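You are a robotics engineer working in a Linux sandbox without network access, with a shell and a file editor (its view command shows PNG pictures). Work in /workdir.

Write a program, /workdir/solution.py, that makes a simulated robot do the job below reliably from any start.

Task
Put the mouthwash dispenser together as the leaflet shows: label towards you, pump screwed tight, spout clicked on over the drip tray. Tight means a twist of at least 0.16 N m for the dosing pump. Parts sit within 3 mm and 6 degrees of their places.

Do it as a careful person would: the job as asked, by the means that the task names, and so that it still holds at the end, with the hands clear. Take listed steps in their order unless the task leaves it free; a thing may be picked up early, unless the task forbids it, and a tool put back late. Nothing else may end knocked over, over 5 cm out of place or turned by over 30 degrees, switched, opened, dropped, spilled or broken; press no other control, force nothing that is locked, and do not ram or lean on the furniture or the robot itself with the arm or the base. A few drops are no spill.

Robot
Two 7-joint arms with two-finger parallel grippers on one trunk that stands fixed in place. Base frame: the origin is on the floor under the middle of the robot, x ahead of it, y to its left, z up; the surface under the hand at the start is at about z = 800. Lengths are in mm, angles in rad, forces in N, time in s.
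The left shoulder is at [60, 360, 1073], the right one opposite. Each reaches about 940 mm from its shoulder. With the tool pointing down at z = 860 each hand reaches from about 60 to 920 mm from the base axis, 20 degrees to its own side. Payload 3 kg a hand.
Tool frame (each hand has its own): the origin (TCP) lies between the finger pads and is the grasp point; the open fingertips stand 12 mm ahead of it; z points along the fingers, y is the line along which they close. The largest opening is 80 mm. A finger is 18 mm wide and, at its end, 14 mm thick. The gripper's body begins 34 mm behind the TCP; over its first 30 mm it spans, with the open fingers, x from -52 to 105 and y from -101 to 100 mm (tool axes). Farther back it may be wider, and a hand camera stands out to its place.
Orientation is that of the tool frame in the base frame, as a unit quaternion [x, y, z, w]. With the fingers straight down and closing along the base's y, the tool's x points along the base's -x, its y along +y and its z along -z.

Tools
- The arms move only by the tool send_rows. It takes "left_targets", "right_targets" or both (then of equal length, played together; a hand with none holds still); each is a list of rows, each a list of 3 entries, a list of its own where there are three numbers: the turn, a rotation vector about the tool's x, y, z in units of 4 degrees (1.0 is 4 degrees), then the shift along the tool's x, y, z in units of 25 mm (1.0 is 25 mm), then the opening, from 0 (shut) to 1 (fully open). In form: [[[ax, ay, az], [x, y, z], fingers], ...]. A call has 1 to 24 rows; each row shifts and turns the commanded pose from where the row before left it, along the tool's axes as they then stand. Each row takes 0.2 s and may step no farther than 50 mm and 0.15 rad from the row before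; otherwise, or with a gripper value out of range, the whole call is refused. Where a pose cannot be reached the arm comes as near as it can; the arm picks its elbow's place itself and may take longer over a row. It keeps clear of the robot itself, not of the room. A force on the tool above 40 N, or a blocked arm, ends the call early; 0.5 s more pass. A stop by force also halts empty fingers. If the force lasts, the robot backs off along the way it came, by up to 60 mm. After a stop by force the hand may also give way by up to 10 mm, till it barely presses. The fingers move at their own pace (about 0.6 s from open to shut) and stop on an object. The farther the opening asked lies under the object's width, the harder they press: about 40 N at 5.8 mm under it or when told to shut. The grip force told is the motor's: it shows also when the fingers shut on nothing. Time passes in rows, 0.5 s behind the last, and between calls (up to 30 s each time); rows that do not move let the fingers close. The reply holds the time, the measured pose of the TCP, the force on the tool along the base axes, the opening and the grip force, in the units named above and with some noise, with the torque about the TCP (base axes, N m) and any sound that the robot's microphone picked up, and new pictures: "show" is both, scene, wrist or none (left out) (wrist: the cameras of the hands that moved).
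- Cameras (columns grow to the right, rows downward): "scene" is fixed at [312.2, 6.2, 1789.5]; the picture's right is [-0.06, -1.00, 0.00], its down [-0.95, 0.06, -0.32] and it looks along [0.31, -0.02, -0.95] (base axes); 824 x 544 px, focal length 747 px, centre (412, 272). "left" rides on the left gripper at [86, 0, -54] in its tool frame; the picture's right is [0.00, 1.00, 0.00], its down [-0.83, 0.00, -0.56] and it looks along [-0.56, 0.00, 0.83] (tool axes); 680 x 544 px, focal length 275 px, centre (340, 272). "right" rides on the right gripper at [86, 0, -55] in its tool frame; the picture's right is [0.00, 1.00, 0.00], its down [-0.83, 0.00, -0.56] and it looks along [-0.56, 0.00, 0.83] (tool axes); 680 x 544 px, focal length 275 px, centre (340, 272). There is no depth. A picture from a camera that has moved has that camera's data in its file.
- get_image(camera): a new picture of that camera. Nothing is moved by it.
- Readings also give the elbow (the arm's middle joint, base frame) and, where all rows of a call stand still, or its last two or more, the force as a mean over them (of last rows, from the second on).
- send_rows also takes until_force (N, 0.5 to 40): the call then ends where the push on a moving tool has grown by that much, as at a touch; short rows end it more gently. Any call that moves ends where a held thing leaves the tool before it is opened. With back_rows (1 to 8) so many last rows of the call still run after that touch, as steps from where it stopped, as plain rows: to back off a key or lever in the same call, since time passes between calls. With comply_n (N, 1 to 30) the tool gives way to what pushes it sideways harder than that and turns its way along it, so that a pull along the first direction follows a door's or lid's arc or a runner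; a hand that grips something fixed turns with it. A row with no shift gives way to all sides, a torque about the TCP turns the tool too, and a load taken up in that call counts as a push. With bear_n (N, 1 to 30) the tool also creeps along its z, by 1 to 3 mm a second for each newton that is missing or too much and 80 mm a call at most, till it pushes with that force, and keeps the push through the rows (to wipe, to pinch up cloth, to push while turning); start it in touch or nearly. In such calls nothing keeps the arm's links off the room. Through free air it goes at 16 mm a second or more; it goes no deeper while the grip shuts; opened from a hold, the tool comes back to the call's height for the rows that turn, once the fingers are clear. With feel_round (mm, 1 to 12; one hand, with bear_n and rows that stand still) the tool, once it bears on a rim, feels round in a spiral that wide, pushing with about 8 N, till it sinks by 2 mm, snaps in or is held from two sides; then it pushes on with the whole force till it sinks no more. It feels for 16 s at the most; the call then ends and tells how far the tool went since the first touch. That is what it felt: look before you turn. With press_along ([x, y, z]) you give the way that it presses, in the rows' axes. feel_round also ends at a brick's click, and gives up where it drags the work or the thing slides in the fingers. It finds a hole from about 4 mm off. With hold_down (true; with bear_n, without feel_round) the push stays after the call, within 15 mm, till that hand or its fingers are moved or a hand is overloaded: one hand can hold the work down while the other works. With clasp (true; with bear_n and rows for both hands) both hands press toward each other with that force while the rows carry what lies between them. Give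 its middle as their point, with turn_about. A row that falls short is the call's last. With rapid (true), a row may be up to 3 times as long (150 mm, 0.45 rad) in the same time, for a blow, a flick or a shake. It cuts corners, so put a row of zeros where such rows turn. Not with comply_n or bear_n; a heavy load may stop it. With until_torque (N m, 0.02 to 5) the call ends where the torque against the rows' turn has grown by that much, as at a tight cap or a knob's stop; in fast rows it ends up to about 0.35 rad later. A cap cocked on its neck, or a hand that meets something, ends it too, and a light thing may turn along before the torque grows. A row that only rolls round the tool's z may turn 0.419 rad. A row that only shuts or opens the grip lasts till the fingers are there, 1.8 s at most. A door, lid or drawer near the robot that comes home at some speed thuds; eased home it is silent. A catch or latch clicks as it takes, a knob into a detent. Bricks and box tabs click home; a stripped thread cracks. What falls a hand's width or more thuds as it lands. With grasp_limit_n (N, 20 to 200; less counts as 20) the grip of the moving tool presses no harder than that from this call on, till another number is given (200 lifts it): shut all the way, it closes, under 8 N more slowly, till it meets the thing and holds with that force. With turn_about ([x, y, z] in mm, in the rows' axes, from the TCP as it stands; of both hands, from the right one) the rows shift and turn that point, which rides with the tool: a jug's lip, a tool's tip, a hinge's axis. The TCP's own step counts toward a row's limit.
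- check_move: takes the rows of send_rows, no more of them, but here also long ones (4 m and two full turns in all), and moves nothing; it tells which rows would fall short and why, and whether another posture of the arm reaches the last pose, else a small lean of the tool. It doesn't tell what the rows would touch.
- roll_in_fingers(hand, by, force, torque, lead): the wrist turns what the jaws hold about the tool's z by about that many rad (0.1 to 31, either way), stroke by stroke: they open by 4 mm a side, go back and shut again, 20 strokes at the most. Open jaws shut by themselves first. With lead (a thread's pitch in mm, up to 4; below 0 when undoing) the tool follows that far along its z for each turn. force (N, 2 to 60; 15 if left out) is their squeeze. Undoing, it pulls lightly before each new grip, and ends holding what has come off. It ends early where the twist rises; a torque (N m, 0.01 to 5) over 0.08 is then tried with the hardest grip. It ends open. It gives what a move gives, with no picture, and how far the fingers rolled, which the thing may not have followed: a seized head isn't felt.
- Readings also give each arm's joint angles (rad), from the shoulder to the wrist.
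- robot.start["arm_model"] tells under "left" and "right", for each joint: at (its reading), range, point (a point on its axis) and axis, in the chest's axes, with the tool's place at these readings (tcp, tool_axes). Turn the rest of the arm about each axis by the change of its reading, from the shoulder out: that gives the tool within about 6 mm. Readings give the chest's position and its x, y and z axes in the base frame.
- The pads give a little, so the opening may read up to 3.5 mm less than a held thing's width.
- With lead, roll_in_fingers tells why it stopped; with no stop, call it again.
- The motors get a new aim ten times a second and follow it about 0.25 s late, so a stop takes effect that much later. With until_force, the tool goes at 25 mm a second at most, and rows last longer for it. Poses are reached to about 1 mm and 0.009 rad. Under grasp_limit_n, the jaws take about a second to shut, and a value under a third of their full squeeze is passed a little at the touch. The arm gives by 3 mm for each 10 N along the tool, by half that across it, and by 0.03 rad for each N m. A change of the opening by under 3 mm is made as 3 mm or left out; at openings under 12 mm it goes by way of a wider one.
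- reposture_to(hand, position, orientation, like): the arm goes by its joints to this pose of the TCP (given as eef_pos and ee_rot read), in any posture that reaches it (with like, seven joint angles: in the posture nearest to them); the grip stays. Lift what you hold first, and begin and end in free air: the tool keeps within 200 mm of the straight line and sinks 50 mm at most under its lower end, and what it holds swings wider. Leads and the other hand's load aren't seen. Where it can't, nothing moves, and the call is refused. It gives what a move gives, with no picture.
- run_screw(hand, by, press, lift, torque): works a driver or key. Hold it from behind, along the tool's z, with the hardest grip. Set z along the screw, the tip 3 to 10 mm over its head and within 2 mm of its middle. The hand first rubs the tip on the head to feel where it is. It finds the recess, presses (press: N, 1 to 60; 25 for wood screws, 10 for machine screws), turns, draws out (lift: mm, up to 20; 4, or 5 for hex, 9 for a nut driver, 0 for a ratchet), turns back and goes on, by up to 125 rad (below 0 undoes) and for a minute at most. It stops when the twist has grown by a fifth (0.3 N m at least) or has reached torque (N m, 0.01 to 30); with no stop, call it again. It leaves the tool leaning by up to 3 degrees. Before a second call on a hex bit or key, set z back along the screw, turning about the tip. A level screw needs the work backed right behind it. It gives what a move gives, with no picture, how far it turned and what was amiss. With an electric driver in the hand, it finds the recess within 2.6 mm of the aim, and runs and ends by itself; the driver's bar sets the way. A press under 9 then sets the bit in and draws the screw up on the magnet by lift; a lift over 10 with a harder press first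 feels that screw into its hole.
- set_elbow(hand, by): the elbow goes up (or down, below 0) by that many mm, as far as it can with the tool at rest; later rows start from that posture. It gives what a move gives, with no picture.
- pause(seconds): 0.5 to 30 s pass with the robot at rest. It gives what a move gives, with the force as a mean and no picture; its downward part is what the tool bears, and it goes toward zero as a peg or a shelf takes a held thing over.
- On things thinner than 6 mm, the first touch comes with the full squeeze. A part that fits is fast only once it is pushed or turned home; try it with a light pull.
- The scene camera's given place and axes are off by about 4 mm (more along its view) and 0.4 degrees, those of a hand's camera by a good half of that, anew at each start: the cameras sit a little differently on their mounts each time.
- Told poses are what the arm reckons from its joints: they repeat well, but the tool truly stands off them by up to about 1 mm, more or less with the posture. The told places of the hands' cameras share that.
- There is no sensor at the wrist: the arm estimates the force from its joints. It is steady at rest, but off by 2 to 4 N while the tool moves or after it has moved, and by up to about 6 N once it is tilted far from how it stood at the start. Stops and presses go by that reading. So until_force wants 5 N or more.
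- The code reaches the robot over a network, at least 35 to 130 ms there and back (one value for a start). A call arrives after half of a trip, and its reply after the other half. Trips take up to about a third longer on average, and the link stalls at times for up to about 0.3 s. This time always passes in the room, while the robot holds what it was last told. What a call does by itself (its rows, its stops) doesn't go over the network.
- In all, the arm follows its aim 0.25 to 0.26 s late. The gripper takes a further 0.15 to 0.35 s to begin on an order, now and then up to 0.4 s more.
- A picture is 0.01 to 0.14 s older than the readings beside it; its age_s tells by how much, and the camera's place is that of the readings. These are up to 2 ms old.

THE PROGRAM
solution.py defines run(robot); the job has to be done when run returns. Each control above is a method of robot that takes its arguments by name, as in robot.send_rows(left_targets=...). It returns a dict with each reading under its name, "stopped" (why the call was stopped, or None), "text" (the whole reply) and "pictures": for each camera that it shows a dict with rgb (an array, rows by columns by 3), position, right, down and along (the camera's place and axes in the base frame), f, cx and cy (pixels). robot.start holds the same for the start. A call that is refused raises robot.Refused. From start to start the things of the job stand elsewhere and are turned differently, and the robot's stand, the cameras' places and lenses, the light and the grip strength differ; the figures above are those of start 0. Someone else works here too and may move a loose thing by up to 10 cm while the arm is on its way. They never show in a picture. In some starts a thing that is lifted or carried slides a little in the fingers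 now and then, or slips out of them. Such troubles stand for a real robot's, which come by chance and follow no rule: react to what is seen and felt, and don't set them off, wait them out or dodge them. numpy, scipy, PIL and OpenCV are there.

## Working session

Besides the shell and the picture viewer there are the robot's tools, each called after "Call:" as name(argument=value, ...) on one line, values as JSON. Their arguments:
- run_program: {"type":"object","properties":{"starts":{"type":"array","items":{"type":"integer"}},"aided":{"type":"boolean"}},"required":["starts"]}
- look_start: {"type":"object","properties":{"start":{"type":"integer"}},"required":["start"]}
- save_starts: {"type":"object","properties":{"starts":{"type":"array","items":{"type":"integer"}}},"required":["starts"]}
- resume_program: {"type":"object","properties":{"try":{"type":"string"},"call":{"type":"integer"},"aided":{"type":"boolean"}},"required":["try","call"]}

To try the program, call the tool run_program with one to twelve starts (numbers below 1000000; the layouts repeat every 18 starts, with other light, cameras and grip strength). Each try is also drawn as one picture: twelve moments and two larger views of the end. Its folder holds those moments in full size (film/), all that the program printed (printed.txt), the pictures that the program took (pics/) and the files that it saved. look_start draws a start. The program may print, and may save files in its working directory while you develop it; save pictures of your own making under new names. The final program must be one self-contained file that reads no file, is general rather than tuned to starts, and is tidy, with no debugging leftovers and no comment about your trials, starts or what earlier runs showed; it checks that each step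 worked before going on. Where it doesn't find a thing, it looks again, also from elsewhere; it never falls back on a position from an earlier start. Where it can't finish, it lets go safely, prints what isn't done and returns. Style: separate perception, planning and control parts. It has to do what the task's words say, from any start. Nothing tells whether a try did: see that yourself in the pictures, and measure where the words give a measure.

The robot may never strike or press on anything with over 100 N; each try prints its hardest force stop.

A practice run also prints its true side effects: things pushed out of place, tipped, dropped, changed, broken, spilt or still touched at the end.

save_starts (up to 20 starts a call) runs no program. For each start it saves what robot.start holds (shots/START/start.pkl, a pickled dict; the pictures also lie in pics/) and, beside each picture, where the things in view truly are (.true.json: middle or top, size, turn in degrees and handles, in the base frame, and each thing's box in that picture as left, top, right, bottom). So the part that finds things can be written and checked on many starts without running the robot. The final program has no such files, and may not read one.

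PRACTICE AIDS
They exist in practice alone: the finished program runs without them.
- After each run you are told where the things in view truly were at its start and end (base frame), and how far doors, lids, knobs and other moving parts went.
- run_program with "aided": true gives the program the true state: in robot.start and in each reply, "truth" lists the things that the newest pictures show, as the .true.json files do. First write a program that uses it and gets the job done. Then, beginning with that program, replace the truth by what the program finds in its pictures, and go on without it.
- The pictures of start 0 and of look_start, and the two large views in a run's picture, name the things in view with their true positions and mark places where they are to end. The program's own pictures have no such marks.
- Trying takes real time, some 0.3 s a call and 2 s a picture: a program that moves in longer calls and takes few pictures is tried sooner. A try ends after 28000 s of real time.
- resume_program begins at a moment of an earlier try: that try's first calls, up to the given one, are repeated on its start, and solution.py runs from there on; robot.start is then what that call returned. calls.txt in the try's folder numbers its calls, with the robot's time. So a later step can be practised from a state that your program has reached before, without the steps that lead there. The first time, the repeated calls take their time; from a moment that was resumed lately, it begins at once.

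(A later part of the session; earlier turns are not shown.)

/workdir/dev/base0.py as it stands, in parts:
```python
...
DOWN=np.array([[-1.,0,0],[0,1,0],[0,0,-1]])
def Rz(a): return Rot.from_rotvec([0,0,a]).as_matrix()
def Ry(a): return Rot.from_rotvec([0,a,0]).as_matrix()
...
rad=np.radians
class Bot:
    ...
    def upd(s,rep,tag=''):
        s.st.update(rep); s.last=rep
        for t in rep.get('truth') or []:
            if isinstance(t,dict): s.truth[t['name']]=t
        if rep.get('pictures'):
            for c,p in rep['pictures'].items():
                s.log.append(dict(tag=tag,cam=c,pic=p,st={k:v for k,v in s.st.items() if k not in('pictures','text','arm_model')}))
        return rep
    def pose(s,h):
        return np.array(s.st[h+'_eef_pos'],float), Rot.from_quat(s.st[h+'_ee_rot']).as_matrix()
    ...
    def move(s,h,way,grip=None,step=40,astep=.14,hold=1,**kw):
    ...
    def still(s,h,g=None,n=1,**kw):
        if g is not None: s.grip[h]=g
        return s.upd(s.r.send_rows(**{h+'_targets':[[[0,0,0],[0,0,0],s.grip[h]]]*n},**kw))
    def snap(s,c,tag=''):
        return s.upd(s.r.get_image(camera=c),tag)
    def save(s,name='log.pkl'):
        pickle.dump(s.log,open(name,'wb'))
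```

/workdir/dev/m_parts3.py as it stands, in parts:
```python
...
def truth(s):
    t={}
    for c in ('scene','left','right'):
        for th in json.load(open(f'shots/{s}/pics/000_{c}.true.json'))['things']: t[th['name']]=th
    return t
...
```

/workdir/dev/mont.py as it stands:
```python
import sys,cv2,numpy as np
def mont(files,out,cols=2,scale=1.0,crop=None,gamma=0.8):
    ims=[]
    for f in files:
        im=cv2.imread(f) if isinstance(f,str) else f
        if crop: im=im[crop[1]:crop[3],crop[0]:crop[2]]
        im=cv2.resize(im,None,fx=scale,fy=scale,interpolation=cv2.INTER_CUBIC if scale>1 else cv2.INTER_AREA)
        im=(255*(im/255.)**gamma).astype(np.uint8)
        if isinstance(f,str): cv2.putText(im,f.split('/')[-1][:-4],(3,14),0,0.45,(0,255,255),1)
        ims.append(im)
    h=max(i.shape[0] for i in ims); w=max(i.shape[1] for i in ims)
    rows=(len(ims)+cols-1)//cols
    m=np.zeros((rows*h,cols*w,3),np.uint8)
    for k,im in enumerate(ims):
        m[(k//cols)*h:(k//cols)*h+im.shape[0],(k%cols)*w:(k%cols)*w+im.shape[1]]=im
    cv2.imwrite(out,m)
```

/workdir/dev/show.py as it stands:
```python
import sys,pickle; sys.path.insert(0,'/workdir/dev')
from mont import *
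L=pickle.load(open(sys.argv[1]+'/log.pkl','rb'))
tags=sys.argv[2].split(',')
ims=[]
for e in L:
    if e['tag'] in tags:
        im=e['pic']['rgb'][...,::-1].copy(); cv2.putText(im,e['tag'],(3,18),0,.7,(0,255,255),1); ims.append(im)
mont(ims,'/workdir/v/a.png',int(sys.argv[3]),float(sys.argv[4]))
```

View /workdir/v/a.png

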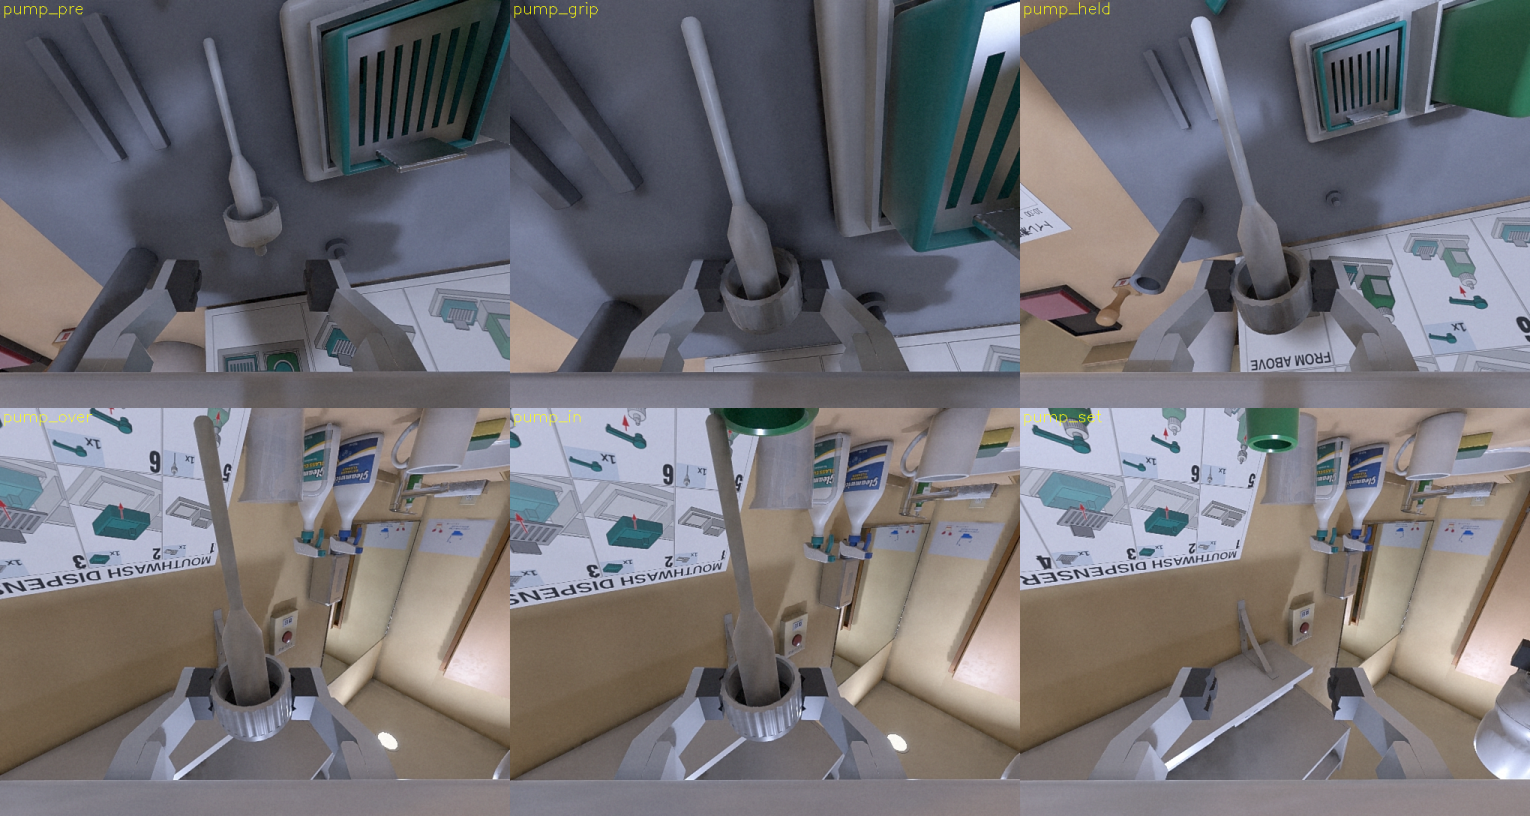

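```bash
cd /workdir && cat runs/006_start5/calls.txt | tail -32 | tr '\n' ';'; cat > dev/e4.py <<'EOF'
def run(robot):
    b=Bot(robot); b.grip['right']=0.
    def D(yaw): return Rz(rad(yaw))@DOWN
    def tr(*names):
        for n in names: print('   TRUTH',b.truth.get(n))
    def short(rep): print('   ',[l for l in rep['text'].split('\n') if not any(k in l for k in ('elbow','chest','joint','ee_rot','left_'))])
    def up(p,d): return np.array(p,float)+[0,0,d]
    L,R='left','right'
    b.still(R,0.); b.snap('scene','s0'); tr('dosing pump')
    p0,R0=b.pose(R)
    col=p0+R0[:,2]*2; ax=col-np.array(b.truth['dosing pump']['centre']); ax/=np.linalg.norm(ax)
    rv=np.cross(ax,[0,0,1]); Rp=Rot.from_rotvec(rv).as_matrix()@R0; print('corr',np.degrees(rv))
    p=np.array([650,-24.2,930.5])-Rp[:,2]*2
    b.move(R,[(up(p,115),Rp)],hold=2); b.snap(R,'pump_over'); b.snap('scene','s1'); tr('dosing pump')
    b.move(R,[(up(p,55),Rp)],step=5,hold=0,until_force=6); b.snap(R,'pump_in'); tr('dosing pump')
    short(b.move(R,[(up(p,-2),Rp)],step=4,hold=0,until_force=6)); b.snap(R,'pump_down'); b.snap('scene','s2'); tr('dosing pump')
    short(b.still(R,.7)); q=b.pose(R)[0]; b.move(R,[(q-Rp[:,2]*70,Rp)],step=15,hold=2); b.snap(R,'pump_set'); tr('dosing pump','square mouthwash bottle')
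    b.move(R,[([600,-80,1040],Rz(rad(40))@Ry(rad(-40))@DOWN),([650,-24.2,1010],D(30))],hold=2); b.snap(R,'pump_top'); tr('dosing pump')
    b.save()
EOF
cat dev/base0.py dev/e4.py > solution.py
```

```text
34 52.1 s get_image;35 53.3 s send_rows;36 58.7 s send_rows;37 59.9 s send_rows;38 59.9 s get_image;39 62.6 s send_rows;40 63.7 s send_rows;41 65.9 s send_rows;42 65.9 s get_image;43 71.3 s send_rows;44 72.0 s send_rows;45 74.8 s send_rows;46 76.1 s send_rows;47 76.1 s get_image;48 77.9 s send_rows;49 79.5 s send_rows;50 79.6 s get_image;51 81.7 s send_rows;52 81.8 s get_image;53 81.8 s check_move;54 87.6 s send_rows;55 87.6 s get_image;56 87.7 s get_image;57 89.2 s send_rows;58 89.2 s get_image;59 90.3 s send_rows;60 90.3 s get_image;61 91.3 s send_rows;62 93.2 s send_rows;63 93.3 s get_image;64 96.7 s send_rows;65 96.8 s get_image;
```

Call:
resume_program(try="006_start5", call=54, aided=true)

```text
start 5: the program ran to its end; ended at 103 s after 15 calls; force stops 0; side effects: none; picture: runs/007_start5/film.png
truly, at the start (base frame, mm): drip tray middle [571.0, 136.0, 820.0], turned 108.0 degrees; drip grate middle [681.0, 79.0, 820.0], turned 65.0 degrees; square mouthwash bottle middle [739.0, 165.0, 865.0], turned 75.0 degrees; dosing pump middle [671.0, -174.0, 822.0], turned 177.0 degrees; pump spout middle [561.0, -151.0, 812.0], turned -60.0 degrees; dispenser stand middle [650.0, -60.0, 830.0], turned -90.0 degrees; grey work board middle [690.0, -60.0, 857.0], turned -90.0 degrees; mug middle [750.0, 470.0, 847.0], turned 0.0 degrees
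truly, at the end (base frame, mm): drip tray middle [651.0, -96.0, 834.0], turned 90.0 degrees; drip grate middle [651.0, -96.0, 849.0], turned -90.0 degrees; square mouthwash bottle middle [649.0, -23.0, 879.0], turned -90.0 degrees; dosing pump middle [649.0, -23.0, 902.0], turned -140.0 degrees; pump spout middle [561.0, -151.0, 812.0], turned -60.0 degrees; dispenser stand middle [650.0, -60.0, 830.0], turned -90.0 degrees; grey work board middle [690.0, -60.0, 857.0], turned -90.0 degrees; dispenser leaflet middle [933.0, -60.0, 933.0], turned -90.0 degrees; mug middle [750.0, 470.0, 847.0], turned 0.0 degrees; measuring jug middle [920.0, 270.0, 872.0], turned 140.0 degrees
_top_z': [947.0, 1074.0]}
corr [ 3.32365281  3.35628704 -0.        ]
move right [ 648.5  -25.5 1045.8] err [ 0.3 -0.6  0.3] [ 0.07 -0.12 -0.08] F [1.9, 0.0, -0.9] w 35.1 q [1.297, 0.307, -0.834, 2.126, 2.73, 0.686, -2.539]
   TRUTH {'name': 'dosing pump', 'centre': [651.0, -25.0, 1010.0], 'size': [35.0, 35.0, 124.0], 'yaw': -139.0, 'tilt': 2, 'foot_top_z': [948.0, 1073.0]}
move right [648.5 -25.5 985.8] err [-0.2  0.3 -0.7] [ 0.09 -0.12  0.07] F [1.6, -3.8, -0.9] w 35.1 q [1.253, 0.442, -0.791, 2.15, 2.81, 0.824, -2.548]
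   TRUTH {'name': 'dosing pump', 'centre': [650.0, -24.0, 949.0], 'size': [35.0, 35.0, 124.0], 'yaw': -139.0, 'tilt': 2, 'foot_top_z': [886.0, 1012.0]}
STOPPED stopped in row 15 (right hand): the force on the tool changed by as much as was asked; the commanded pose now lies on the row's line, as far along as the tool got
move right [648.5 -25.5 928.8] err [-0.1  0.1  9.5] [-0.17 -0.38 -0.05] F [2.0, -2.5, 0.7] w 34.6 q [1.077, 0.499, -0.609, 2.145, 2.854, 0.899, -2.632]
    ['clock: 96.5', 'right_eef_pos: [648.4, -25.4, 938.3]', 'right_ft_force: [2.0, -2.5, 0.7]', 'right_moment: [-0.04, -0.12, 0.19]', 'right_gripper_width: 34.6', 'right_grip_force: 37.5', "stopped in row 15 (right hand): the force on the tool changed by as much as was asked; the commanded pose now lies on the row's line, as far along as the tool got"]
   TRUTH {'name': 'dosing pump', 'centre': [650.0, -23.0, 902.0], 'size': [35.0, 35.0, 124.0], 'yaw': -140.0, 'tilt': 1, 'foot_top_z': [840.0, 964.0]}
    ['clock: 97.6', 'right_eef_pos: [647.9, -25.1, 938.2]', 'right_ft_force: [1.2, -1.2, 1.4]', 'right_mean force: [1.4, -1.29, 1.13]', 'right_moment: [0.04, 0.18, 0.11]', 'right_gripper_width: 55.7', 'right_grip_force: 0.0']
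move right [595.8 -70.2 950.2] err [-0.5  0.  -0.3] [-0.2  -0.05  0.02] F [0.3, -2.9, -2.0] w 55.7 q [1.1, 0.3, -0.653, 2.382, 2.808, 0.949, -2.717]
   TRUTH {'name': 'dosing pump', 'centre': [649.0, -23.0, 902.0], 'size': [35.0, 35.0, 124.0], 'yaw': -140.0, 'tilt': 0, 'foot_top_z': [840.0, 964.0]}
   TRUTH {'name': 'square mouthwash bottle', 'centre': [649.0, -23.0, 879.0], 'size': [52.0, 52.0, 113.0], 'yaw': -90.0, 'tilt': 0, 'foot_top_z': [823.0, 936.0]}
move right [ 650.   -24.2 1010. ] err [ 0.5 -1.   0. ] [ 0.24  0.42 -0.09] F [0.6, -0.3, 0.9] w 55.7 q [1.089, 0.564, -0.714, 1.583, 0.4, 1.148, -0.237]
   TRUTH {'name': 'dosing pump', 'centre': [649.0, -23.0, 902.0], 'size': [35.0, 35.0, 124.0], 'yaw': -140.0, 'tilt': 0, 'foot_top_z': [840.0, 964.0]}
```

```bash
cd /workdir && tail -3 runs/007_start5/calls.txt; cat > dev/e5.py <<'EOF'
def run(robot):
    b=Bot(robot); b.grip['right']=.7
    def D(yaw): return Rz(rad(yaw))@DOWN
    def tr(*names):
        for n in names: print('   TRUTH',b.truth.get(n))
    def short(rep): print('   ',[l for l in rep['text'].split('\n') if not any(k in l for k in ('elbow','chest','joint','left_'))])
    def up(p,d): return np.array(p,float)+[0,0,d]
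    L,R='left','right'
    b.still(R,.6)
    b.move(R,[([649.3,-23.2,980],D(30))],step=15,hold=2); b.snap(R,'top0')
    b.move(R,[([649.3,-23.2,939],D(30))],step=10,hold=2,until_force=8); b.snap(R,'top1')
    for k in range(7):
        rep=b.upd(robot.roll_in_fingers(hand=R,by=3.0,force=15,torque=0.2,lead=3)); short(rep)
        if k==0: print(rep.keys())
        b.snap(R,'roll%d'%k); tr('dosing pump','square mouthwash bottle','dispenser stand')
        if rep['stopped']: break
    b.save()
EOF
cat dev/base0.py dev/e5.py > solution.py
```

```text
67 99.5 s get_image
68 103.1 s send_rows
69 103.1 s get_image
```

Call:
resume_program(try="007_start5", call=69, aided=true)

```text
start 5: the program ran to its end; ended at 216 s after 15 calls; force stops 0; side effects: none; picture: runs/008_start5/film.png
truly, at the start (base frame, mm): drip tray middle [571.0, 136.0, 820.0], turned 108.0 degrees; drip grate middle [681.0, 79.0, 820.0], turned 65.0 degrees; square mouthwash bottle middle [739.0, 165.0, 865.0], turned 75.0 degrees; dosing pump middle [671.0, -174.0, 822.0], turned 177.0 degrees; pump spout middle [561.0, -151.0, 812.0], turned -60.0 degrees; dispenser stand middle [650.0, -60.0, 830.0], turned -90.0 degrees; grey work board middle [690.0, -60.0, 857.0], turned -90.0 degrees; mug middle [750.0, 470.0, 847.0], turned 0.0 degrees
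truly, at the end (base frame, mm): drip tray middle [650.0, -96.0, 834.0], turned 90.0 degrees; drip grate middle [651.0, -96.0, 849.0], turned -90.0 degrees; square mouthwash bottle middle [650.0, -24.0, 879.0], turned -89.0 degrees; dosing pump middle [650.0, -24.0, 896.0], turned -146.0 degrees; pump spout middle [561.0, -151.0, 812.0], turned -60.0 degrees; dispenser stand middle [650.0, -60.0, 830.0], turned -90.0 degrees; grey work board middle [690.0, -60.0, 857.0], turned -90.0 degrees; dispenser leaflet middle [933.0, -60.0, 933.0], turned -90.0 degrees; mug middle [750.0, 470.0, 847.0], turned 0.0 degrees; measuring jug middle [920.0, 270.0, 872.0], turned 140.0 degrees
30.0], 'size': [156.0, 84.0, 42.0], 'yaw': -90.0, 'tilt': 0, 'foot_top_z': [809.0, 851.0]}
    ['clock: 167.7', 'right_eef_pos: [649.1, -25.5, 936.3]', 'right_ee_rot: [0.547, 0.837, 0.009, 0.0]', 'right_ft_force: [-0.9, -0.7, -0.3]', 'right_mean force: [-0.75, -0.71, -0.25]', 'right_moment: [0.2, -0.04, 0.06]', 'right_gripper_width: 52.2', 'right_grip_force: 0.1', 'fingers rolled: 3.002', 'strokes: 3']
   TRUTH {'name': 'dosing pump', 'centre': [650.0, -24.0, 898.0], 'size': [35.0, 35.0, 124.0], 'yaw': 55.0, 'tilt': 0, 'foot_top_z': [836.0, 960.0]}
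   TRUTH {'name': 'square mouthwash bottle', 'centre': [650.0, -24.0, 879.0], 'size': [52.0, 52.0, 113.0], 'yaw': -91.0, 'tilt': 0, 'foot_top_z': [823.0, 936.0]}
   TRUTH {'name': 'dispenser stand', 'centre': [650.0, -60.0, 830.0], 'size': [156.0, 84.0, 42.0], 'yaw': -90.0, 'tilt': 0, 'foot_top_z': [809.0, 851.0]}
    ['clock: 192.8', 'right_eef_pos: [648.9, -25.7, 936.0]', 'right_ee_rot: [0.489, 0.872, 0.01, 0.0]', 'right_ft_force: [0.8, -0.3, -1.4]', 'right_mean force: [0.94, -0.34, -1.34]', 'right_moment: [0.33, 0.16, -0.11]', 'right_gripper_width: 52.5', 'right_grip_force: 0.0', 'fingers rolled: 3.002', 'strokes: 3']
   TRUTH {'name': 'dosing pump', 'centre': [649.0, -24.0, 896.0], 'size': [35.0, 35.0, 124.0], 'yaw': -116.0, 'tilt': 0, 'foot_top_z': [834.0, 958.0]}
   TRUTH {'name': 'square mouthwash bottle', 'centre': [649.0, -24.0, 879.0], 'size': [52.0, 52.0, 113.0], 'yaw': -90.0, 'tilt': 0, 'foot_top_z': [823.0, 936.0]}
   TRUTH {'name': 'dispenser stand', 'centre': [650.0, -60.0, 830.0], 'size': [156.0, 84.0, 42.0], 'yaw': -90.0, 'tilt': 0, 'foot_top_z': [809.0, 851.0]}
    ['clock: 215.6', 'right_eef_pos: [648.6, -25.0, 935.7]', 'right_ee_rot: [-0.277, 0.961, 0.004, 0.008]', 'right_ft_force: [-0.1, -3.3, -1.1]', 'right_mean force: [-0.04, -3.27, -1.02]', 'right_moment: [0.54, 0.01, 0.07]', 'right_gripper_width: 53.4', 'right_grip_force: 0.0', 'fingers rolled: 0.384', 'strokes: 2', 'stopped: the twist at the wrist rose to the torque asked for']
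   TRUTH {'name': 'dosing pump', 'centre': [650.0, -24.0, 896.0], 'size': [35.0, 35.0, 124.0], 'yaw': -146.0, 'tilt': 0, 'foot_top_z': [834.0, 958.0]}
   TRUTH {'name': 'square mouthwash bottle', 'centre': [650.0, -24.0, 879.0], 'size': [52.0, 52.0, 113.0], 'yaw': -89.0, 'tilt': 0, 'foot_top_z': [823.0, 936.0]}
   TRUTH {'name': 'dispenser stand', 'centre': [650.0, -60.0, 830.0], 'size': [156.0, 84.0, 42.0], 'yaw': -90.0, 'tilt': 0, 'foot_top_z': [809.0, 851.0]}
```

```bash
cd /workdir && cat runs/008_start5/printed.txt | cut -c1-900; tail -20 runs/008_start5/calls.txt | tr '\n' ';'
```

```text
move right [649.3 -23.2 980. ] err [-0.4 -0.1  0.1] [ 0.28 -0.16 -0.09] F [0.7, -2.0, 0.4] w 47.9 q [0.908, 0.524, -0.464, 1.634, 0.267, 1.042, -0.159]
move right [649.3 -23.2 939. ] err [-0.7  0.5  0.2] [-0.11 -0.03 -0.09] F [1.2, -1.6, -0.8] w 47.9 q [0.894, 0.576, -0.442, 1.66, 0.283, 0.972, -0.168]
    ['clock: 124.0', 'right_eef_pos: [648.2, -23.8, 938.2]', 'right_ee_rot: [0.192, 0.981, 0.003, -0.003]', 'right_ft_force: [-1.5, -0.3, -0.5]', 'right_mean force: [-1.07, -0.41, -0.34]', 'right_moment: [0.13, -0.06, -0.13]', 'right_gripper_width: 53.4', 'right_grip_force: 0.0', 'fingers rolled: 3.002', 'strokes: 3']
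dict_keys(['stopped', 'text', 'clock', 'left_eef_pos', 'left_ee_rot', 'left_ft_force', 'left_mean force', 'left_moment', 'left_gripper_width', 'left_grip_force', 'left_joint angles', 'left_elbow', 'right_eef_pos', 'right_ee_rot', 'right_ft_force', 'right_mean force', 'right_moment', 'right_gripper_width', 'right_grip_force', 'right_joint angles', 'right_elbow', 'chest position', 'chest axes', 'fingers rolled', 'strokes', 'truth', 'pictures'])
   TRUTH {'name': 'dosing pump', 'centre': [649.0, -25.0, 901.0], 'size': [35.0, 35.0, 124.0], 'yaw': 38.0, 'tilt': 0, 'foot_top_z': [839.0, 963.0]}
   TRUTH {'name': 'square mouthwash bottle', 'centre': [649.0, -25.0, 879.0], 'size': [52.0, 52.0, 113.0], 'yaw': -90.0, 'tilt': 0, 'foot_top_z': [823.0, 936.0]}
   TRUTH {'name': 'dispenser stand', 'centre': [650.0, -60.0, 830.0], 'size': [156.0, 84.0, 42.0], 'yaw': -90.0, 'tilt': 0, 'foot_top_z': [809.0, 851.0]}
    ['clock: 141.7', 'right_eef_pos: [648.3, -24.2, 937.2]', 'right_ee_rot: [0.603, 0.797, 0.006, 0.0]', 'right_ft_force: [-1.5, 0.1, -0.6]', 'right_mean force: [-1.46, -0.09, -0.32]', 'right_moment: [0.15, -0.15, 0.02]', 'right_gripper_width: 52.2', 'right_grip_force: 0.1', 'fingers rolled: 3.002', 'strokes: 2']
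   TRUTH {'name': 'dosing pump', 'centre': [649.0, -24.0, 899.0], 'size': [35.0, 35.0, 124.0], 'yaw': -134.0, 'tilt': 0, 'foot_top_z': [837.0, 961.0]}
   TRUTH {'name': 'square mouthwash bottle', 'centre': [649.0, -24.0, 879.0], 'size': [52.0, 52.0, 113.0], 'yaw': -90.0, 'tilt': 0, 'foot_top_z': [823.0, 936.0]}
   TRUTH {'name': 'dispenser stand', 'centre': [650.0, -60.0, 830.0], 'size': [156.0, 84.0, 42.0], 'yaw': -90.0, 'tilt': 0, 'foot_top_z': [809.0, 851.0]}
    ['clock: 167.7', 'right_eef_pos: [649.1, -25.5, 936.3]', 'right_ee_rot: [0.547, 0.837, 0.009, 0.0]', 'right_ft_force: [-0.9, -0.7, -0.3]', 'right_mean force: [-0.75, -0.71, -0.25]', 'right_moment: [0.2, -0.04, 0.06]', 'right_gripper_width: 52.2', 'right_grip_force: 0.1', 'fingers rolled: 3.002', 'strokes: 3']
   TRUTH {'name': 'dosing pump', 'centre': [650.0, -24.0, 898.0], 'size': [35.0, 35.0, 124.0], 'yaw': 55.0, 'tilt': 0, 'foot_top_z': [836.0, 960.0]}
   TRUTH {'name': 'square mouthwash bottle', 'centre': [650.0, -24.0, 879.0], 'size': [52.0, 52.0, 113.0], 'yaw': -91.0, 'tilt': 0, 'foot_top_z': [823.0, 936.0]}
   TRUTH {'name': 'dispenser stand', 'centre': [650.0, -60.0, 830.0], 'size': [156.0, 84.0, 42.0], 'yaw': -90.0, 'tilt': 0, 'foot_top_z': [809.0, 851.0]}
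    ['clock: 192.8', 'right_eef_pos: [648.9, -25.7, 936.0]', 'right_ee_rot: [0.489, 0.872, 0.01, 0.0]', 'right_ft_force: [0.8, -0.3, -1.4]', 'right_mean force: [0.94, -0.34, -1.34]', 'right_moment: [0.33, 0.16, -0.11]', 'right_gripper_width: 52.5', 'right_grip_force: 0.0', 'fingers rolled: 3.002', 'strokes: 3']
   TRUTH {'name': 'dosing pump', 'centre': [649.0, -24.0, 896.0], 'size': [35.0, 35.0, 124.0], 'yaw': -116.0, 'tilt': 0, 'foot_top_z': [834.0, 958.0]}
   TRUTH {'name': 'square mouthwash bottle', 'centre': [649.0, -24.0, 879.0], 'size': [52.0, 52.0, 113.0], 'yaw': -90.0, 'tilt': 0, 'foot_top_z': [823.0, 936.0]}
   TRUTH {'name': 'dispenser stand', 'centre': [650.0, -60.0, 830.0], 'size': [156.0, 84.0, 42.0], 'yaw': -90.0, 'tilt': 0, 'foot_top_z': [809.0, 851.0]}
    ['clock: 215.6', 'right_eef_pos: [648.6, -25.0, 935.7]', 'right_ee_rot: [-0.277, 0.961, 0.004, 0.008]', 'right_ft_force: [-0.1, -3.3, -1.1]', 'right_mean force: [-0.04, -3.27, -1.02]', 'right_moment: [0.54, 0.01, 0.07]', 'right_gripper_width: 53.4', 'right_grip_force: 0.0', 'fingers rolled: 0.384', 'strokes: 2', 'stopped: the twist at the wrist rose to the torque asked for']
   TRUTH {'name': 'dosing pump', 'centre': [650.0, -24.0, 896.0], 'size': [35.0, 35.0, 124.0], 'yaw': -146.0, 'tilt': 0, 'foot_top_z': [834.0, 958.0]}
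   TRUTH {'name': 'square mouthwash bottle', 'centre': [650.0, -24.0, 879.0], 'size': [52.0, 52.0, 113.0], 'yaw': -89.0, 'tilt': 0, 'foot_top_z': [823.0, 936.0]}
   TRUTH {'name': 'dispenser stand', 'centre': [650.0, -60.0, 830.0], 'size': [156.0, 84.0, 42.0], 'yaw': -90.0, 'tilt': 0, 'foot_top_z': [809.0, 851.0]}
65 93.2 s send_rows;66 95.2 s send_rows;67 95.2 s get_image;68 99.0 s send_rows;69 99.0 s get_image;70 100.2 s send_rows;71 102.9 s send_rows;72 102.9 s get_image;73 105.5 s send_rows;74 105.6 s get_image;75 124.0 s roll_in_fingers;76 124.0 s get_image;77 141.7 s roll_in_fingers;78 141.7 s get_image;79 167.7 s roll_in_fingers;80 167.7 s get_image;81 192.8 s roll_in_fingers;82 192.8 s get_image;83 215.6 s roll_in_fingers;84 215.6 s get_image;
```

```bash
cd /workdir && cat > dev/e6.py <<'EOF'
def run(robot):
    b=Bot(robot); R='right'
    b.still(R,.6)
    p,R0=b.pose(R)
    b.move(R,[([649.6,-24.2,935],Rz(rad(70))@DOWN)],hold=2)
    rep=b.still(R,.6,n=3); print('open',rep['right_moment'])
    rep=b.still(R,0.,n=1); rep=b.still(R,0.,n=2); print('shut',rep['right_moment'],rep['right_gripper_width'],rep['right_grip_force'])
    for k in range(32):
        rep=b.upd(robot.send_rows(right_targets=[[[0,0,1.0],[0,0,0.001],0]]+[[[0,0,0],[0,0,0],0]]*2))
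        Rm=b.pose(R)[1]@DOWN
        extra=[l for l in rep['text'].split('\n') if not l.startswith(('left','right','chest','clock'))]
        t=''
        if k%4==3:
            b.snap(R); t=[(b.truth[n]['yaw'],b.truth[n]['foot_top_z']) for n in ('dosing pump','square mouthwash bottle','dispenser stand')]
        print(k,round(np.degrees(np.arctan2(Rm[1,0],Rm[0,0])),1),rep['right_moment'],rep['right_ft_force'],extra,t)
    rep=b.still(R,.6,n=3); print('open',rep['right_moment'])
EOF
cat dev/base0.py dev/e6.py > solution.py
```

```text
(no output)
```

Call:
resume_program(try="008_start5", call=82, aided=true)

```text
start 5: the program ran to its end; ended at 240 s after 46 calls; force stops 0; side effects: none; picture: runs/009_start5/film.png
truly, at the start (base frame, mm): drip tray middle [571.0, 136.0, 820.0], turned 108.0 degrees; drip grate middle [681.0, 79.0, 820.0], turned 65.0 degrees; square mouthwash bottle middle [739.0, 165.0, 865.0], turned 75.0 degrees; dosing pump middle [671.0, -174.0, 822.0], turned 177.0 degrees; pump spout middle [561.0, -151.0, 812.0], turned -60.0 degrees; dispenser stand middle [650.0, -60.0, 830.0], turned -90.0 degrees; grey work board middle [690.0, -60.0, 857.0], turned -90.0 degrees; mug middle [750.0, 470.0, 847.0], turned 0.0 degrees
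truly, at the end (base frame, mm): drip tray middle [598.0, -74.0, 834.0], turned 43.0 degrees; drip grate middle [598.0, -75.0, 849.0], turned -137.0 degrees; square mouthwash bottle middle [650.0, -26.0, 879.0], turned -139.0 degrees; dosing pump middle [650.0, -26.0, 896.0], turned 161.0 degrees; pump spout middle [561.0, -151.0, 812.0], turned -60.0 degrees; dispenser stand middle [623.0, -50.0, 830.0], turned -137.0 degrees; grey work board middle [690.0, -60.0, 857.0], turned -90.0 degrees; dispenser leaflet middle [933.0, -60.0, 933.0], turned -90.0 degrees; mug middle [750.0, 470.0, 847.0], turned 0.0 degrees; measuring jug middle [920.0, 270.0, 872.0], turned 140.0 degrees
move right [649.6 -24.2 935. ] err [-0.3  0.   1.1] [-0.19 -0.13 -0.11] F [-0.1, -0.3, -1.5] w 48.5 q [0.389, 0.539, 0.152, 1.667, -0.103, 0.944, -0.641]
open [0.06, -0.05, -0.1]
shut [0.07, -0.06, -0.1] 34.3 43.0
0 65.9 [0.2, 0.01, -0.11] [0.3, -1.8, -0.7] [] 
1 62.3 [0.22, 0.03, -0.18] [-0.1, -1.6, 0.3] [] 
2 58.2 [0.07, 0.08, 0.0] [0.5, -0.7, -0.4] [] 
3 54.3 [0.17, 0.01, 0.08] [0.1, -1.1, -1.4] [] [(-131.0, [834.0, 958.0]), (-92.0, [823.0, 936.0]), (-90.0, [809.0, 851.0])]
4 50.1 [0.25, -0.16, 0.04] [-1.6, -1.6, -0.1] [] 
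5 46.3 [0.26, -0.13, 0.04] [-1.8, -2.2, -1.5] [] 
6 42.5 [0.12, -0.19, 0.14] [-2.1, -0.6, -0.1] [] 
7 38.3 [0.27, 0.0, 0.14] [0.0, -2.2, -1.1] [] [(-147.0, [834.0, 958.0]), (-92.0, [823.0, 936.0]), (-90.0, [809.0, 851.0])]
8 34.7 [0.17, 0.04, 0.09] [0.6, -1.8, -2.4] [] 
9 30.4 [0.26, -0.06, 0.08] [-1.8, -2.2, -1.0] [] 
10 27.5 [0.13, 0.13, 0.69] [-0.2, -0.1, -1.6] [] 
11 23.5 [0.17, -0.08, 0.65] [0.3, -1.7, -0.6] [] [(-155.0, [834.0, 958.0]), (-95.0, [823.0, 936.0]), (-93.0, [809.0, 851.0])]
12 19.3 [0.38, -0.1, 0.5] [-1.6, -5.8, -1.0] [] 
13 14.8 [0.37, -0.09, 0.43] [3.2, -4.0, 0.6] [] 
14 11.1 [0.2, -0.13, 0.53] [-0.2, -4.0, 0.2] [] 
15 7.1 [0.14, -0.01, 0.5] [2.9, -2.7, -2.2] [] [(-166.0, [834.0, 959.0]), (-105.0, [823.0, 937.0]), (-104.0, [809.0, 851.0])]
16 3.2 [0.28, -0.13, 0.57] [0.5, -1.9, 1.4] [] 
17 -1.0 [0.25, -0.15, 0.38] [0.7, -2.9, -3.2] [] 
18 -4.9 [0.01, -0.03, 0.3] [-2.1, -2.8, -0.1] [] 
19 -9.4 [0.27, -0.08, 0.16] [-1.5, -2.2, -1.1] [] [(-166.0, [834.0, 959.0]), (-106.0, [823.0, 937.0]), (-104.0, [809.0, 851.0])]
20 -13.8 [0.38, -0.06, 0.03] [-1.1, -2.7, 0.3] [] 
21 -17.0 [0.27, -0.13, 0.51] [-0.9, -4.3, -2.2] [] 
22 -21.1 [0.11, 0.02, 0.56] [-1.1, -0.7, -0.2] [] 
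23 -25.0 [0.21, -0.05, 0.61] [0.9, -3.1, -1.6] [] [(-173.0, [835.0, 959.0]), (-113.0, [823.0, 937.0]), (-111.0, [809.0, 851.0])]
24 -29.0 [0.23, -0.06, 0.49] [-0.4, -3.2, 1.0] [] 
25 -32.9 [0.3, -0.01, 0.7] [-1.6, -3.5, 1.7] [] 
26 -37.0 [0.26, -0.12, 0.56] [-2.1, -1.3, 0.0] [] 
27 -40.9 [0.39, 0.21, 0.73] [-0.6, -5.3, 2.2] [] [(173.0, [835.0, 959.0]), (-127.0, [824.0, 937.0]), (-125.0, [809.0, 851.0])]
28 -45.0 [0.34, -0.07, 0.63] [-2.4, -5.3, 1.4] [] 
29 -48.8 [0.27, 0.0, 0.55] [-1.8, -2.0, 0.3] [] 
30 -52.8 [0.41, -0.03, 0.82] [-0.7, -3.1, -0.3] [] 
31 -57.0 [0.28, -0.19, 0.69] [-2.7, -3.9, 0.1] [] [(161.0, [835.0, 959.0]), (-139.0, [824.0, 937.0]), (-137.0, [809.0, 851.0])]
open [0.49, -0.11, 0.1]
```

```bash
cd /workdir && cat runs/009_start5/printed.txt | cut -c1-300
```

```text
move right [649.6 -24.2 935. ] err [-0.3  0.   1.1] [-0.19 -0.13 -0.11] F [-0.1, -0.3, -1.5] w 48.5 q [0.389, 0.539, 0.152, 1.667, -0.103, 0.944, -0.641]
open [0.06, -0.05, -0.1]
shut [0.07, -0.06, -0.1] 34.3 43.0
0 65.9 [0.2, 0.01, -0.11] [0.3, -1.8, -0.7] [] 
1 62.3 [0.22, 0.03, -0.18] [-0.1, -1.6, 0.3] [] 
2 58.2 [0.07, 0.08, 0.0] [0.5, -0.7, -0.4] [] 
3 54.3 [0.17, 0.01, 0.08] [0.1, -1.1, -1.4] [] [(-131.0, [834.0, 958.0]), (-92.0, [823.0, 936.0]), (-90.0, [809.0, 851.0])]
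4 50.1 [0.25, -0.16, 0.04] [-1.6, -1.6, -0.1] [] 
5 46.3 [0.26, -0.13, 0.04] [-1.8, -2.2, -1.5] [] 
6 42.5 [0.12, -0.19, 0.14] [-2.1, -0.6, -0.1] [] 
7 38.3 [0.27, 0.0, 0.14] [0.0, -2.2, -1.1] [] [(-147.0, [834.0, 958.0]), (-92.0, [823.0, 936.0]), (-90.0, [809.0, 851.0])]
8 34.7 [0.17, 0.04, 0.09] [0.6, -1.8, -2.4] [] 
9 30.4 [0.26, -0.06, 0.08] [-1.8, -2.2, -1.0] [] 
10 27.5 [0.13, 0.13, 0.69] [-0.2, -0.1, -1.6] [] 
11 23.5 [0.17, -0.08, 0.65] [0.3, -1.7, -0.6] [] [(-155.0, [834.0, 958.0]), (-95.0, [823.0, 936.0]), (-93.0, [809.0, 851.0])]
12 19.3 [0.38, -0.1, 0.5] [-1.6, -5.8, -1.0] [] 
13 14.8 [0.37, -0.09, 0.43] [3.2, -4.0, 0.6] [] 
14 11.1 [0.2, -0.13, 0.53] [-0.2, -4.0, 0.2] [] 
15 7.1 [0.14, -0.01, 0.5] [2.9, -2.7, -2.2] [] [(-166.0, [834.0, 959.0]), (-105.0, [823.0, 937.0]), (-104.0, [809.0, 851.0])]
16 3.2 [0.28, -0.13, 0.57] [0.5, -1.9, 1.4] [] 
17 -1.0 [0.25, -0.15, 0.38] [0.7, -2.9, -3.2] [] 
18 -4.9 [0.01, -0.03, 0.3] [-2.1, -2.8, -0.1] [] 
19 -9.4 [0.27, -0.08, 0.16] [-1.5, -2.2, -1.1] [] [(-166.0, [834.0, 959.0]), (-106.0, [823.0, 937.0]), (-104.0, [809.0, 851.0])]
20 -13.8 [0.38, -0.06, 0.03] [-1.1, -2.7, 0.3] [] 
21 -17.0 [0.27, -0.13, 0.51] [-0.9, -4.3, -2.2] [] 
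22 -21.1 [0.11, 0.02, 0.56] [-1.1, -0.7, -0.2] [] 
23 -25.0 [0.21, -0.05, 0.61] [0.9, -3.1, -1.6] [] [(-173.0, [835.0, 959.0]), (-113.0, [823.0, 937.0]), (-111.0, [809.0, 851.0])]
24 -29.0 [0.23, -0.06, 0.49] [-0.4, -3.2, 1.0] [] 
25 -32.9 [0.3, -0.01, 0.7] [-1.6, -3.5, 1.7] [] 
26 -37.0 [0.26, -0.12, 0.56] [-2.1, -1.3, 0.0] [] 
27 -40.9 [0.39, 0.21, 0.73] [-0.6, -5.3, 2.2] [] [(173.0, [835.0, 959.0]), (-127.0, [824.0, 937.0]), (-125.0, [809.0, 851.0])]
28 -45.0 [0.34, -0.07, 0.63] [-2.4, -5.3, 1.4] [] 
29 -48.8 [0.27, 0.0, 0.55] [-1.8, -2.0, 0.3] [] 
30 -52.8 [0.41, -0.03, 0.82] [-0.7, -3.1, -0.3] [] 
31 -57.0 [0.28, -0.19, 0.69] [-2.7, -3.9, 0.1] [] [(161.0, [835.0, 959.0]), (-139.0, [824.0, 937.0]), (-137.0, [809.0, 851.0])]
open [0.49, -0.11, 0.1]
```

```bash
cd /workdir && cat > dev/e7.py <<'EOF'
def run(robot):
    b=Bot(robot); R='right'
    def D(yaw): return Rz(rad(yaw))@DOWN
    def up(p,d): return np.array(p,float)+[0,0,d]
    def extra(rep): return [l for l in rep['text'].split('\n') if not l.startswith(('left','right','chest'))]
    def rel():
        b.snap(R); print('   ',[(b.truth[n]['yaw'],b.truth[n]['centre']) for n in ('dosing pump','square mouthwash bottle','dispenser stand')])
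    b.still(R,.6)
    for tq in (.25,.3,.35,.4):
        b.move(R,[([649.6,-24.2,934],D(40))],hold=2)
        print(tq,extra(b.upd(robot.roll_in_fingers(hand=R,by=3.0,force=15,torque=tq,lead=3)))); rel()
        if tq==.4: break
        b.move(R,[([649.6,-24.2,934],D(0))],hold=2); b.still(R,0.); b.move(R,[([649.6,-24.2,934.3],D(45))],hold=2); b.still(R,.6); rel()
    b.move(R,[([649.6,-24.2,1000],D(40))],hold=2); b.snap(R,'tight')
    g=np.array([547.3,-127.2,825.])
    b.move(R,[(up(g,170),D(120)),(up(g,50),D(120))],grip=.6,hold=2); b.snap(R,'spout_pre'); print(b.truth['pump spout'])
    b.move(R,[(g,D(120))],step=15,hold=2); b.still(R,0.)
    b.move(R,[(up(g,170),D(120))],step=25,hold=2); b.snap(R,'spout_held'); print(b.truth['pump spout'])
    b.move(R,[([650,-24.2,990],D(90))],step=25,hold=2); b.snap(R,'spout_over'); print(b.truth['pump spout'],b.truth['dosing pump'])
    b.save()
EOF
cat dev/base0.py dev/e7.py > solution.py
```

```text
(no output)
```

Call:
resume_program(try="008_start5", call=82, aided=true)

```text
start 5: the program ran to its end; ended at 317 s after 38 calls; force stops 0; side effects: gd head is still touched; picture: runs/010_start5/film.png
truly, at the start (base frame, mm): drip tray middle [571.0, 136.0, 820.0], turned 108.0 degrees; drip grate middle [681.0, 79.0, 820.0], turned 65.0 degrees; square mouthwash bottle middle [739.0, 165.0, 865.0], turned 75.0 degrees; dosing pump middle [671.0, -174.0, 822.0], turned 177.0 degrees; pump spout middle [561.0, -151.0, 812.0], turned -60.0 degrees; dispenser stand middle [650.0, -60.0, 830.0], turned -90.0 degrees; grey work board middle [690.0, -60.0, 857.0], turned -90.0 degrees; mug middle [750.0, 470.0, 847.0], turned 0.0 degrees
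truly, at the end (base frame, mm): drip tray middle [650.0, -96.0, 834.0], turned 90.0 degrees; drip grate middle [651.0, -96.0, 849.0], turned -90.0 degrees; square mouthwash bottle middle [650.0, -24.0, 879.0], turned -88.0 degrees; dosing pump middle [650.0, -24.0, 896.0], turned -148.0 degrees; pump spout middle [650.0, -52.0, 977.0], turned -90.0 degrees; dispenser stand middle [650.0, -60.0, 830.0], turned -90.0 degrees; grey work board middle [690.0, -60.0, 857.0], turned -90.0 degrees; dispenser leaflet middle [933.0, -60.0, 933.0], turned -90.0 degrees; mug middle [750.0, 470.0, 847.0], turned 0.0 degrees; measuring jug middle [920.0, 270.0, 872.0], turned 140.0 degrees
.0])]
move right [649.6 -24.2 934. ] err [ 0.7 -0.2 -0.3] [-0.04  0.11  0.35] F [-1.3, -1.7, -1.2] w 48.0 q [0.431, 0.541, 0.101, 1.665, -0.065, 0.939, -0.147]
0.35 ['clock: 259.9', 'fingers rolled: 1.134', 'strokes: 2', 'stopped: the twist at the wrist rose to the torque asked for']
    [(-149.0, [650.0, -24.0, 896.0]), (-89.0, [650.0, -24.0, 879.0]), (-90.0, [650.0, -60.0, 830.0])]
move right [649.6 -24.2 934. ] err [ 0.2 -0.7 -0.2] [-0.11 -0.23  0.11] F [-0.2, -2.4, -0.9] w 48.5 q [0.518, 0.536, -0.002, 1.672, -0.003, 0.934, 0.518]
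move right [649.6 -24.2 934.3] err [0.2 0.4 0.3] [ 0.15 -0.06 -0.08] F [0.9, -2.0, -0.4] w 34.0 q [0.401, 0.541, 0.134, 1.667, -0.082, 0.939, -0.216]
    [(-104.0, [649.0, -23.0, 896.0]), (-90.0, [649.0, -23.0, 879.0]), (-90.0, [650.0, -60.0, 830.0])]
move right [649.6 -24.2 934. ] err [-0.4 -0.6  0. ] [-0.08  0.22  0.35] F [-1.0, -1.8, 0.7] w 48.0 q [0.414, 0.539, 0.12, 1.667, -0.077, 0.942, -0.141]
0.4 ['clock: 303.4', 'fingers rolled: 2.339', 'strokes: 5', 'stopped: the twist at the wrist rose to the torque asked for']
    [(-148.0, [650.0, -24.0, 896.0]), (-88.0, [650.0, -24.0, 879.0]), (-90.0, [650.0, -60.0, 830.0])]
move right [ 649.6  -24.2 1000. ] err [-0.1  0.1 -0.2] [-0.11 -0.04 -0.01] F [-0.3, -1.9, -0.8] w 47.9 q [0.398, 0.464, 0.145, 1.613, -0.075, 1.07, -0.136]
move right [ 547.3 -127.2  875. ] err [-0.2  0.1  0.2] [-0.06 -0.1  -0.1 ] F [-0.4, -0.5, 0.2] w 47.9 q [0.182, 0.293, 0.258, 2.26, -0.134, 0.6, -1.553]
{'name': 'pump spout', 'centre': [561.0, -151.0, 812.0], 'size': [85.0, 30.0, 22.0], 'yaw': -60.0, 'tilt': 2, 'foot_top_z': [800.0, 825.0]}
move right [ 547.3 -127.2  825. ] err [-0.6  0.  -0.1] [-0.06 -0.1  -0.1 ] F [-1.2, 0.7, -0.6] w 47.9 q [0.204, 0.41, 0.227, 2.253, -0.192, 0.496, -1.51]
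move right [ 547.3 -127.2  995. ] err [ 0.3 -0.3 -0.4] [-0.06 -0.1  -0.1 ] F [0.2, -1.0, -1.4] w 28.6 q [0.143, 0.072, 0.305, 2.194, -0.03, 0.88, -1.627]
{'name': 'pump spout', 'centre': [562.0, -151.0, 982.0], 'size': [85.0, 30.0, 22.0], 'yaw': -60.0, 'tilt': 1, 'foot_top_z': [970.0, 994.0]}
move right [650.  -24.2 990. ] err [-0.6  0.3 -0.4] [0.   0.   0.32] F [-0.9, -0.8, -0.3] w 28.6 q [0.304, 0.483, 0.255, 1.623, -0.136, 1.052, -0.977]
{'name': 'pump spout', 'centre': [650.0, -52.0, 977.0], 'size': [85.0, 30.0, 22.0], 'yaw': -90.0, 'tilt': 1, 'foot_top_z': [965.0, 989.0]} {'name': 'dosing pump', 'centre': [650.0, -24.0, 896.0], 'size': [35.0, 35.0, 124.0], 'yaw': -148.0, 'tilt': 0, 'foot_top_z': [834.0, 958.0]}
```

```bash
cd /workdir; cat runs/010_start5/printed.txt | cut -c1-300; tail -2 runs/010_start5/calls.txt; python dev/show.py runs/010_start5 tight,spout_pre,spout_held,spout_over 2 1
```

```text
move right [649.6 -24.2 934. ] err [-0.1 -0.2  0.9] [-0.14 -0.29  0.13] F [-0.6, -0.4, -1.4] w 48.5 q [0.464, 0.534, 0.063, 1.672, -0.045, 0.934, -0.154]
0.25 ['clock: 212.0', 'fingers rolled: 0.384', 'strokes: 2', 'stopped: the twist at the wrist rose to the torque asked for']
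    [(-147.0, [650.0, -24.0, 896.0]), (-88.0, [650.0, -24.0, 879.0]), (-90.0, [650.0, -60.0, 830.0])]
move right [649.6 -24.2 934. ] err [-0.6  0.   0.3] [-0.23 -0.11  0.  ] F [-1.0, -2.8, -1.4] w 48.2 q [0.559, 0.536, -0.045, 1.672, 0.024, 0.935, 0.504]
move right [649.6 -24.2 934.3] err [ 0.2 -0.6  0.6] [ 0.04 -0.11 -0.23] F [0.7, -3.3, 2.1] w 34.0 q [0.438, 0.538, 0.091, 1.669, -0.058, 0.937, -0.232]
    [(-103.0, [650.0, -24.0, 896.0]), (-88.0, [650.0, -24.0, 879.0]), (-90.0, [650.0, -60.0, 830.0])]
move right [649.6 -24.2 934. ] err [0.6 0.5 0.3] [ 0.15 -0.07  0.24] F [0.8, -1.1, -1.1] w 48.0 q [0.45, 0.539, 0.079, 1.667, -0.049, 0.937, -0.155]
0.3 ['clock: 234.2', 'fingers rolled: 0.559', 'strokes: 2', 'stopped: the twist at the wrist rose to the torque asked for']
    [(-148.0, [650.0, -24.0, 896.0]), (-88.0, [650.0, -24.0, 879.0]), (-90.0, [650.0, -60.0, 830.0])]
move right [649.6 -24.2 934. ] err [-0.3  0.3  0.3] [-0.11  0.    0.11] F [-0.7, -2.3, -1.5] w 48.1 q [0.536, 0.538, -0.021, 1.669, 0.01, 0.939, 0.51]
move right [649.6 -24.2 934.3] err [-0.3 -0.1  0.3] [-0.04  0.11  0.03] F [-1.6, -1.6, -1.2] w 34.0 q [0.421, 0.539, 0.115, 1.669, -0.073, 0.941, -0.225]
    [(-104.0, [650.0, -24.0, 896.0]), (-88.0, [650.0, -24.0, 879.0]), (-90.0, [650.0, -60.0, 830.0])]
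move right [649.6 -24.2 934. ] err [ 0.7 -0.2 -0.3] [-0.04  0.11  0.35] F [-1.3, -1.7, -1.2] w 48.0 q [0.431, 0.541, 0.101, 1.665, -0.065, 0.939, -0.147]
0.35 ['clock: 259.9', 'fingers rolled: 1.134', 'strokes: 2', 'stopped: the twist at the wrist rose to the torque asked for']
    [(-149.0, [650.0, -24.0, 896.0]), (-89.0, [650.0, -24.0, 879.0]), (-90.0, [650.0, -60.0, 830.0])]
move right [649.6 -24.2 934. ] err [ 0.2 -0.7 -0.2] [-0.11 -0.23  0.11] F [-0.2, -2.4, -0.9] w 48.5 q [0.518, 0.536, -0.002, 1.672, -0.003, 0.934, 0.518]
move right [649.6 -24.2 934.3] err [0.2 0.4 0.3] [ 0.15 -0.06 -0.08] F [0.9, -2.0, -0.4] w 34.0 q [0.401, 0.541, 0.134, 1.667, -0.082, 0.939, -0.216]
    [(-104.0, [649.0, -23.0, 896.0]), (-90.0, [649.0, -23.0, 879.0]), (-90.0, [650.0, -60.0, 830.0])]
move right [649.6 -24.2 934. ] err [-0.4 -0.6  0. ] [-0.08  0.22  0.35] F [-1.0, -1.8, 0.7] w 48.0 q [0.414, 0.539, 0.12, 1.667, -0.077, 0.942, -0.141]
0.4 ['clock: 303.4', 'fingers rolled: 2.339', 'strokes: 5', 'stopped: the twist at the wrist rose to the torque asked for']
    [(-148.0, [650.0, -24.0, 896.0]), (-88.0, [650.0, -24.0, 879.0]), (-90.0, [650.0, -60.0, 830.0])]
move right [ 649.6  -24.2 1000. ] err [-0.1  0.1 -0.2] [-0.11 -0.04 -0.01] F [-0.3, -1.9, -0.8] w 47.9 q [0.398, 0.464, 0.145, 1.613, -0.075, 1.07, -0.136]
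move right [ 547.3 -127.2  875. ] err [-0.2  0.1  0.2] [-0.06 -0.1  -0.1 ] F [-0.4, -0.5, 0.2] w 47.9 q [0.182, 0.293, 0.258, 2.26, -0.134, 0.6, -1.553]
{'name': 'pump spout', 'centre': [561.0, -151.0, 812.0], 'size': [85.0, 30.0, 22.0], 'yaw': -60.0, 'tilt': 2, 'foot_top_z': [800.0, 825.0]}
move right [ 547.3 -127.2  825. ] err [-0.6  0.  -0.1] [-0.06 -0.1  -0.1 ] F [-1.2, 0.7, -0.6] w 47.9 q [0.204, 0.41, 0.227, 2.253, -0.192, 0.496, -1.51]
move right [ 547.3 -127.2  995. ] err [ 0.3 -0.3 -0.4] [-0.06 -0.1  -0.1 ] F [0.2, -1.0, -1.4] w 28.6 q [0.143, 0.072, 0.305, 2.194, -0.03, 0.88, -1.627]
{'name': 'pump spout', 'centre': [562.0, -151.0, 982.0], 'size': [85.0, 30.0, 22.0], 'yaw': -60.0, 'tilt': 1, 'foot_top_z': [970.0, 994.0]}
move right [650.  -24.2 990. ] err [-0.6  0.3 -0.4] [0.   0.   0.32] F [-0.9, -0.8, -0.3] w 28.6 q [0.304, 0.483, 0.255, 1.623, -0.136, 1.052, -0.977]
{'name': 'pump spout', 'centre': [650.0, -52.0, 977.0], 'size': [85.0, 30.0, 22.0], 'yaw': -90.0, 'tilt': 1, 'foot_top_z': [965.0, 989.0]} {'name': 'dosing pump', 'centre': [650.0, -24.0, 896.0], 'size': [35.0, 35.0, 124.0], 'yaw': -148.0, 'tilt': 0, 'foot_top_z': [834.0, 958.0]}
119 317.2 s send_rows
120 317.2 s get_image
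```

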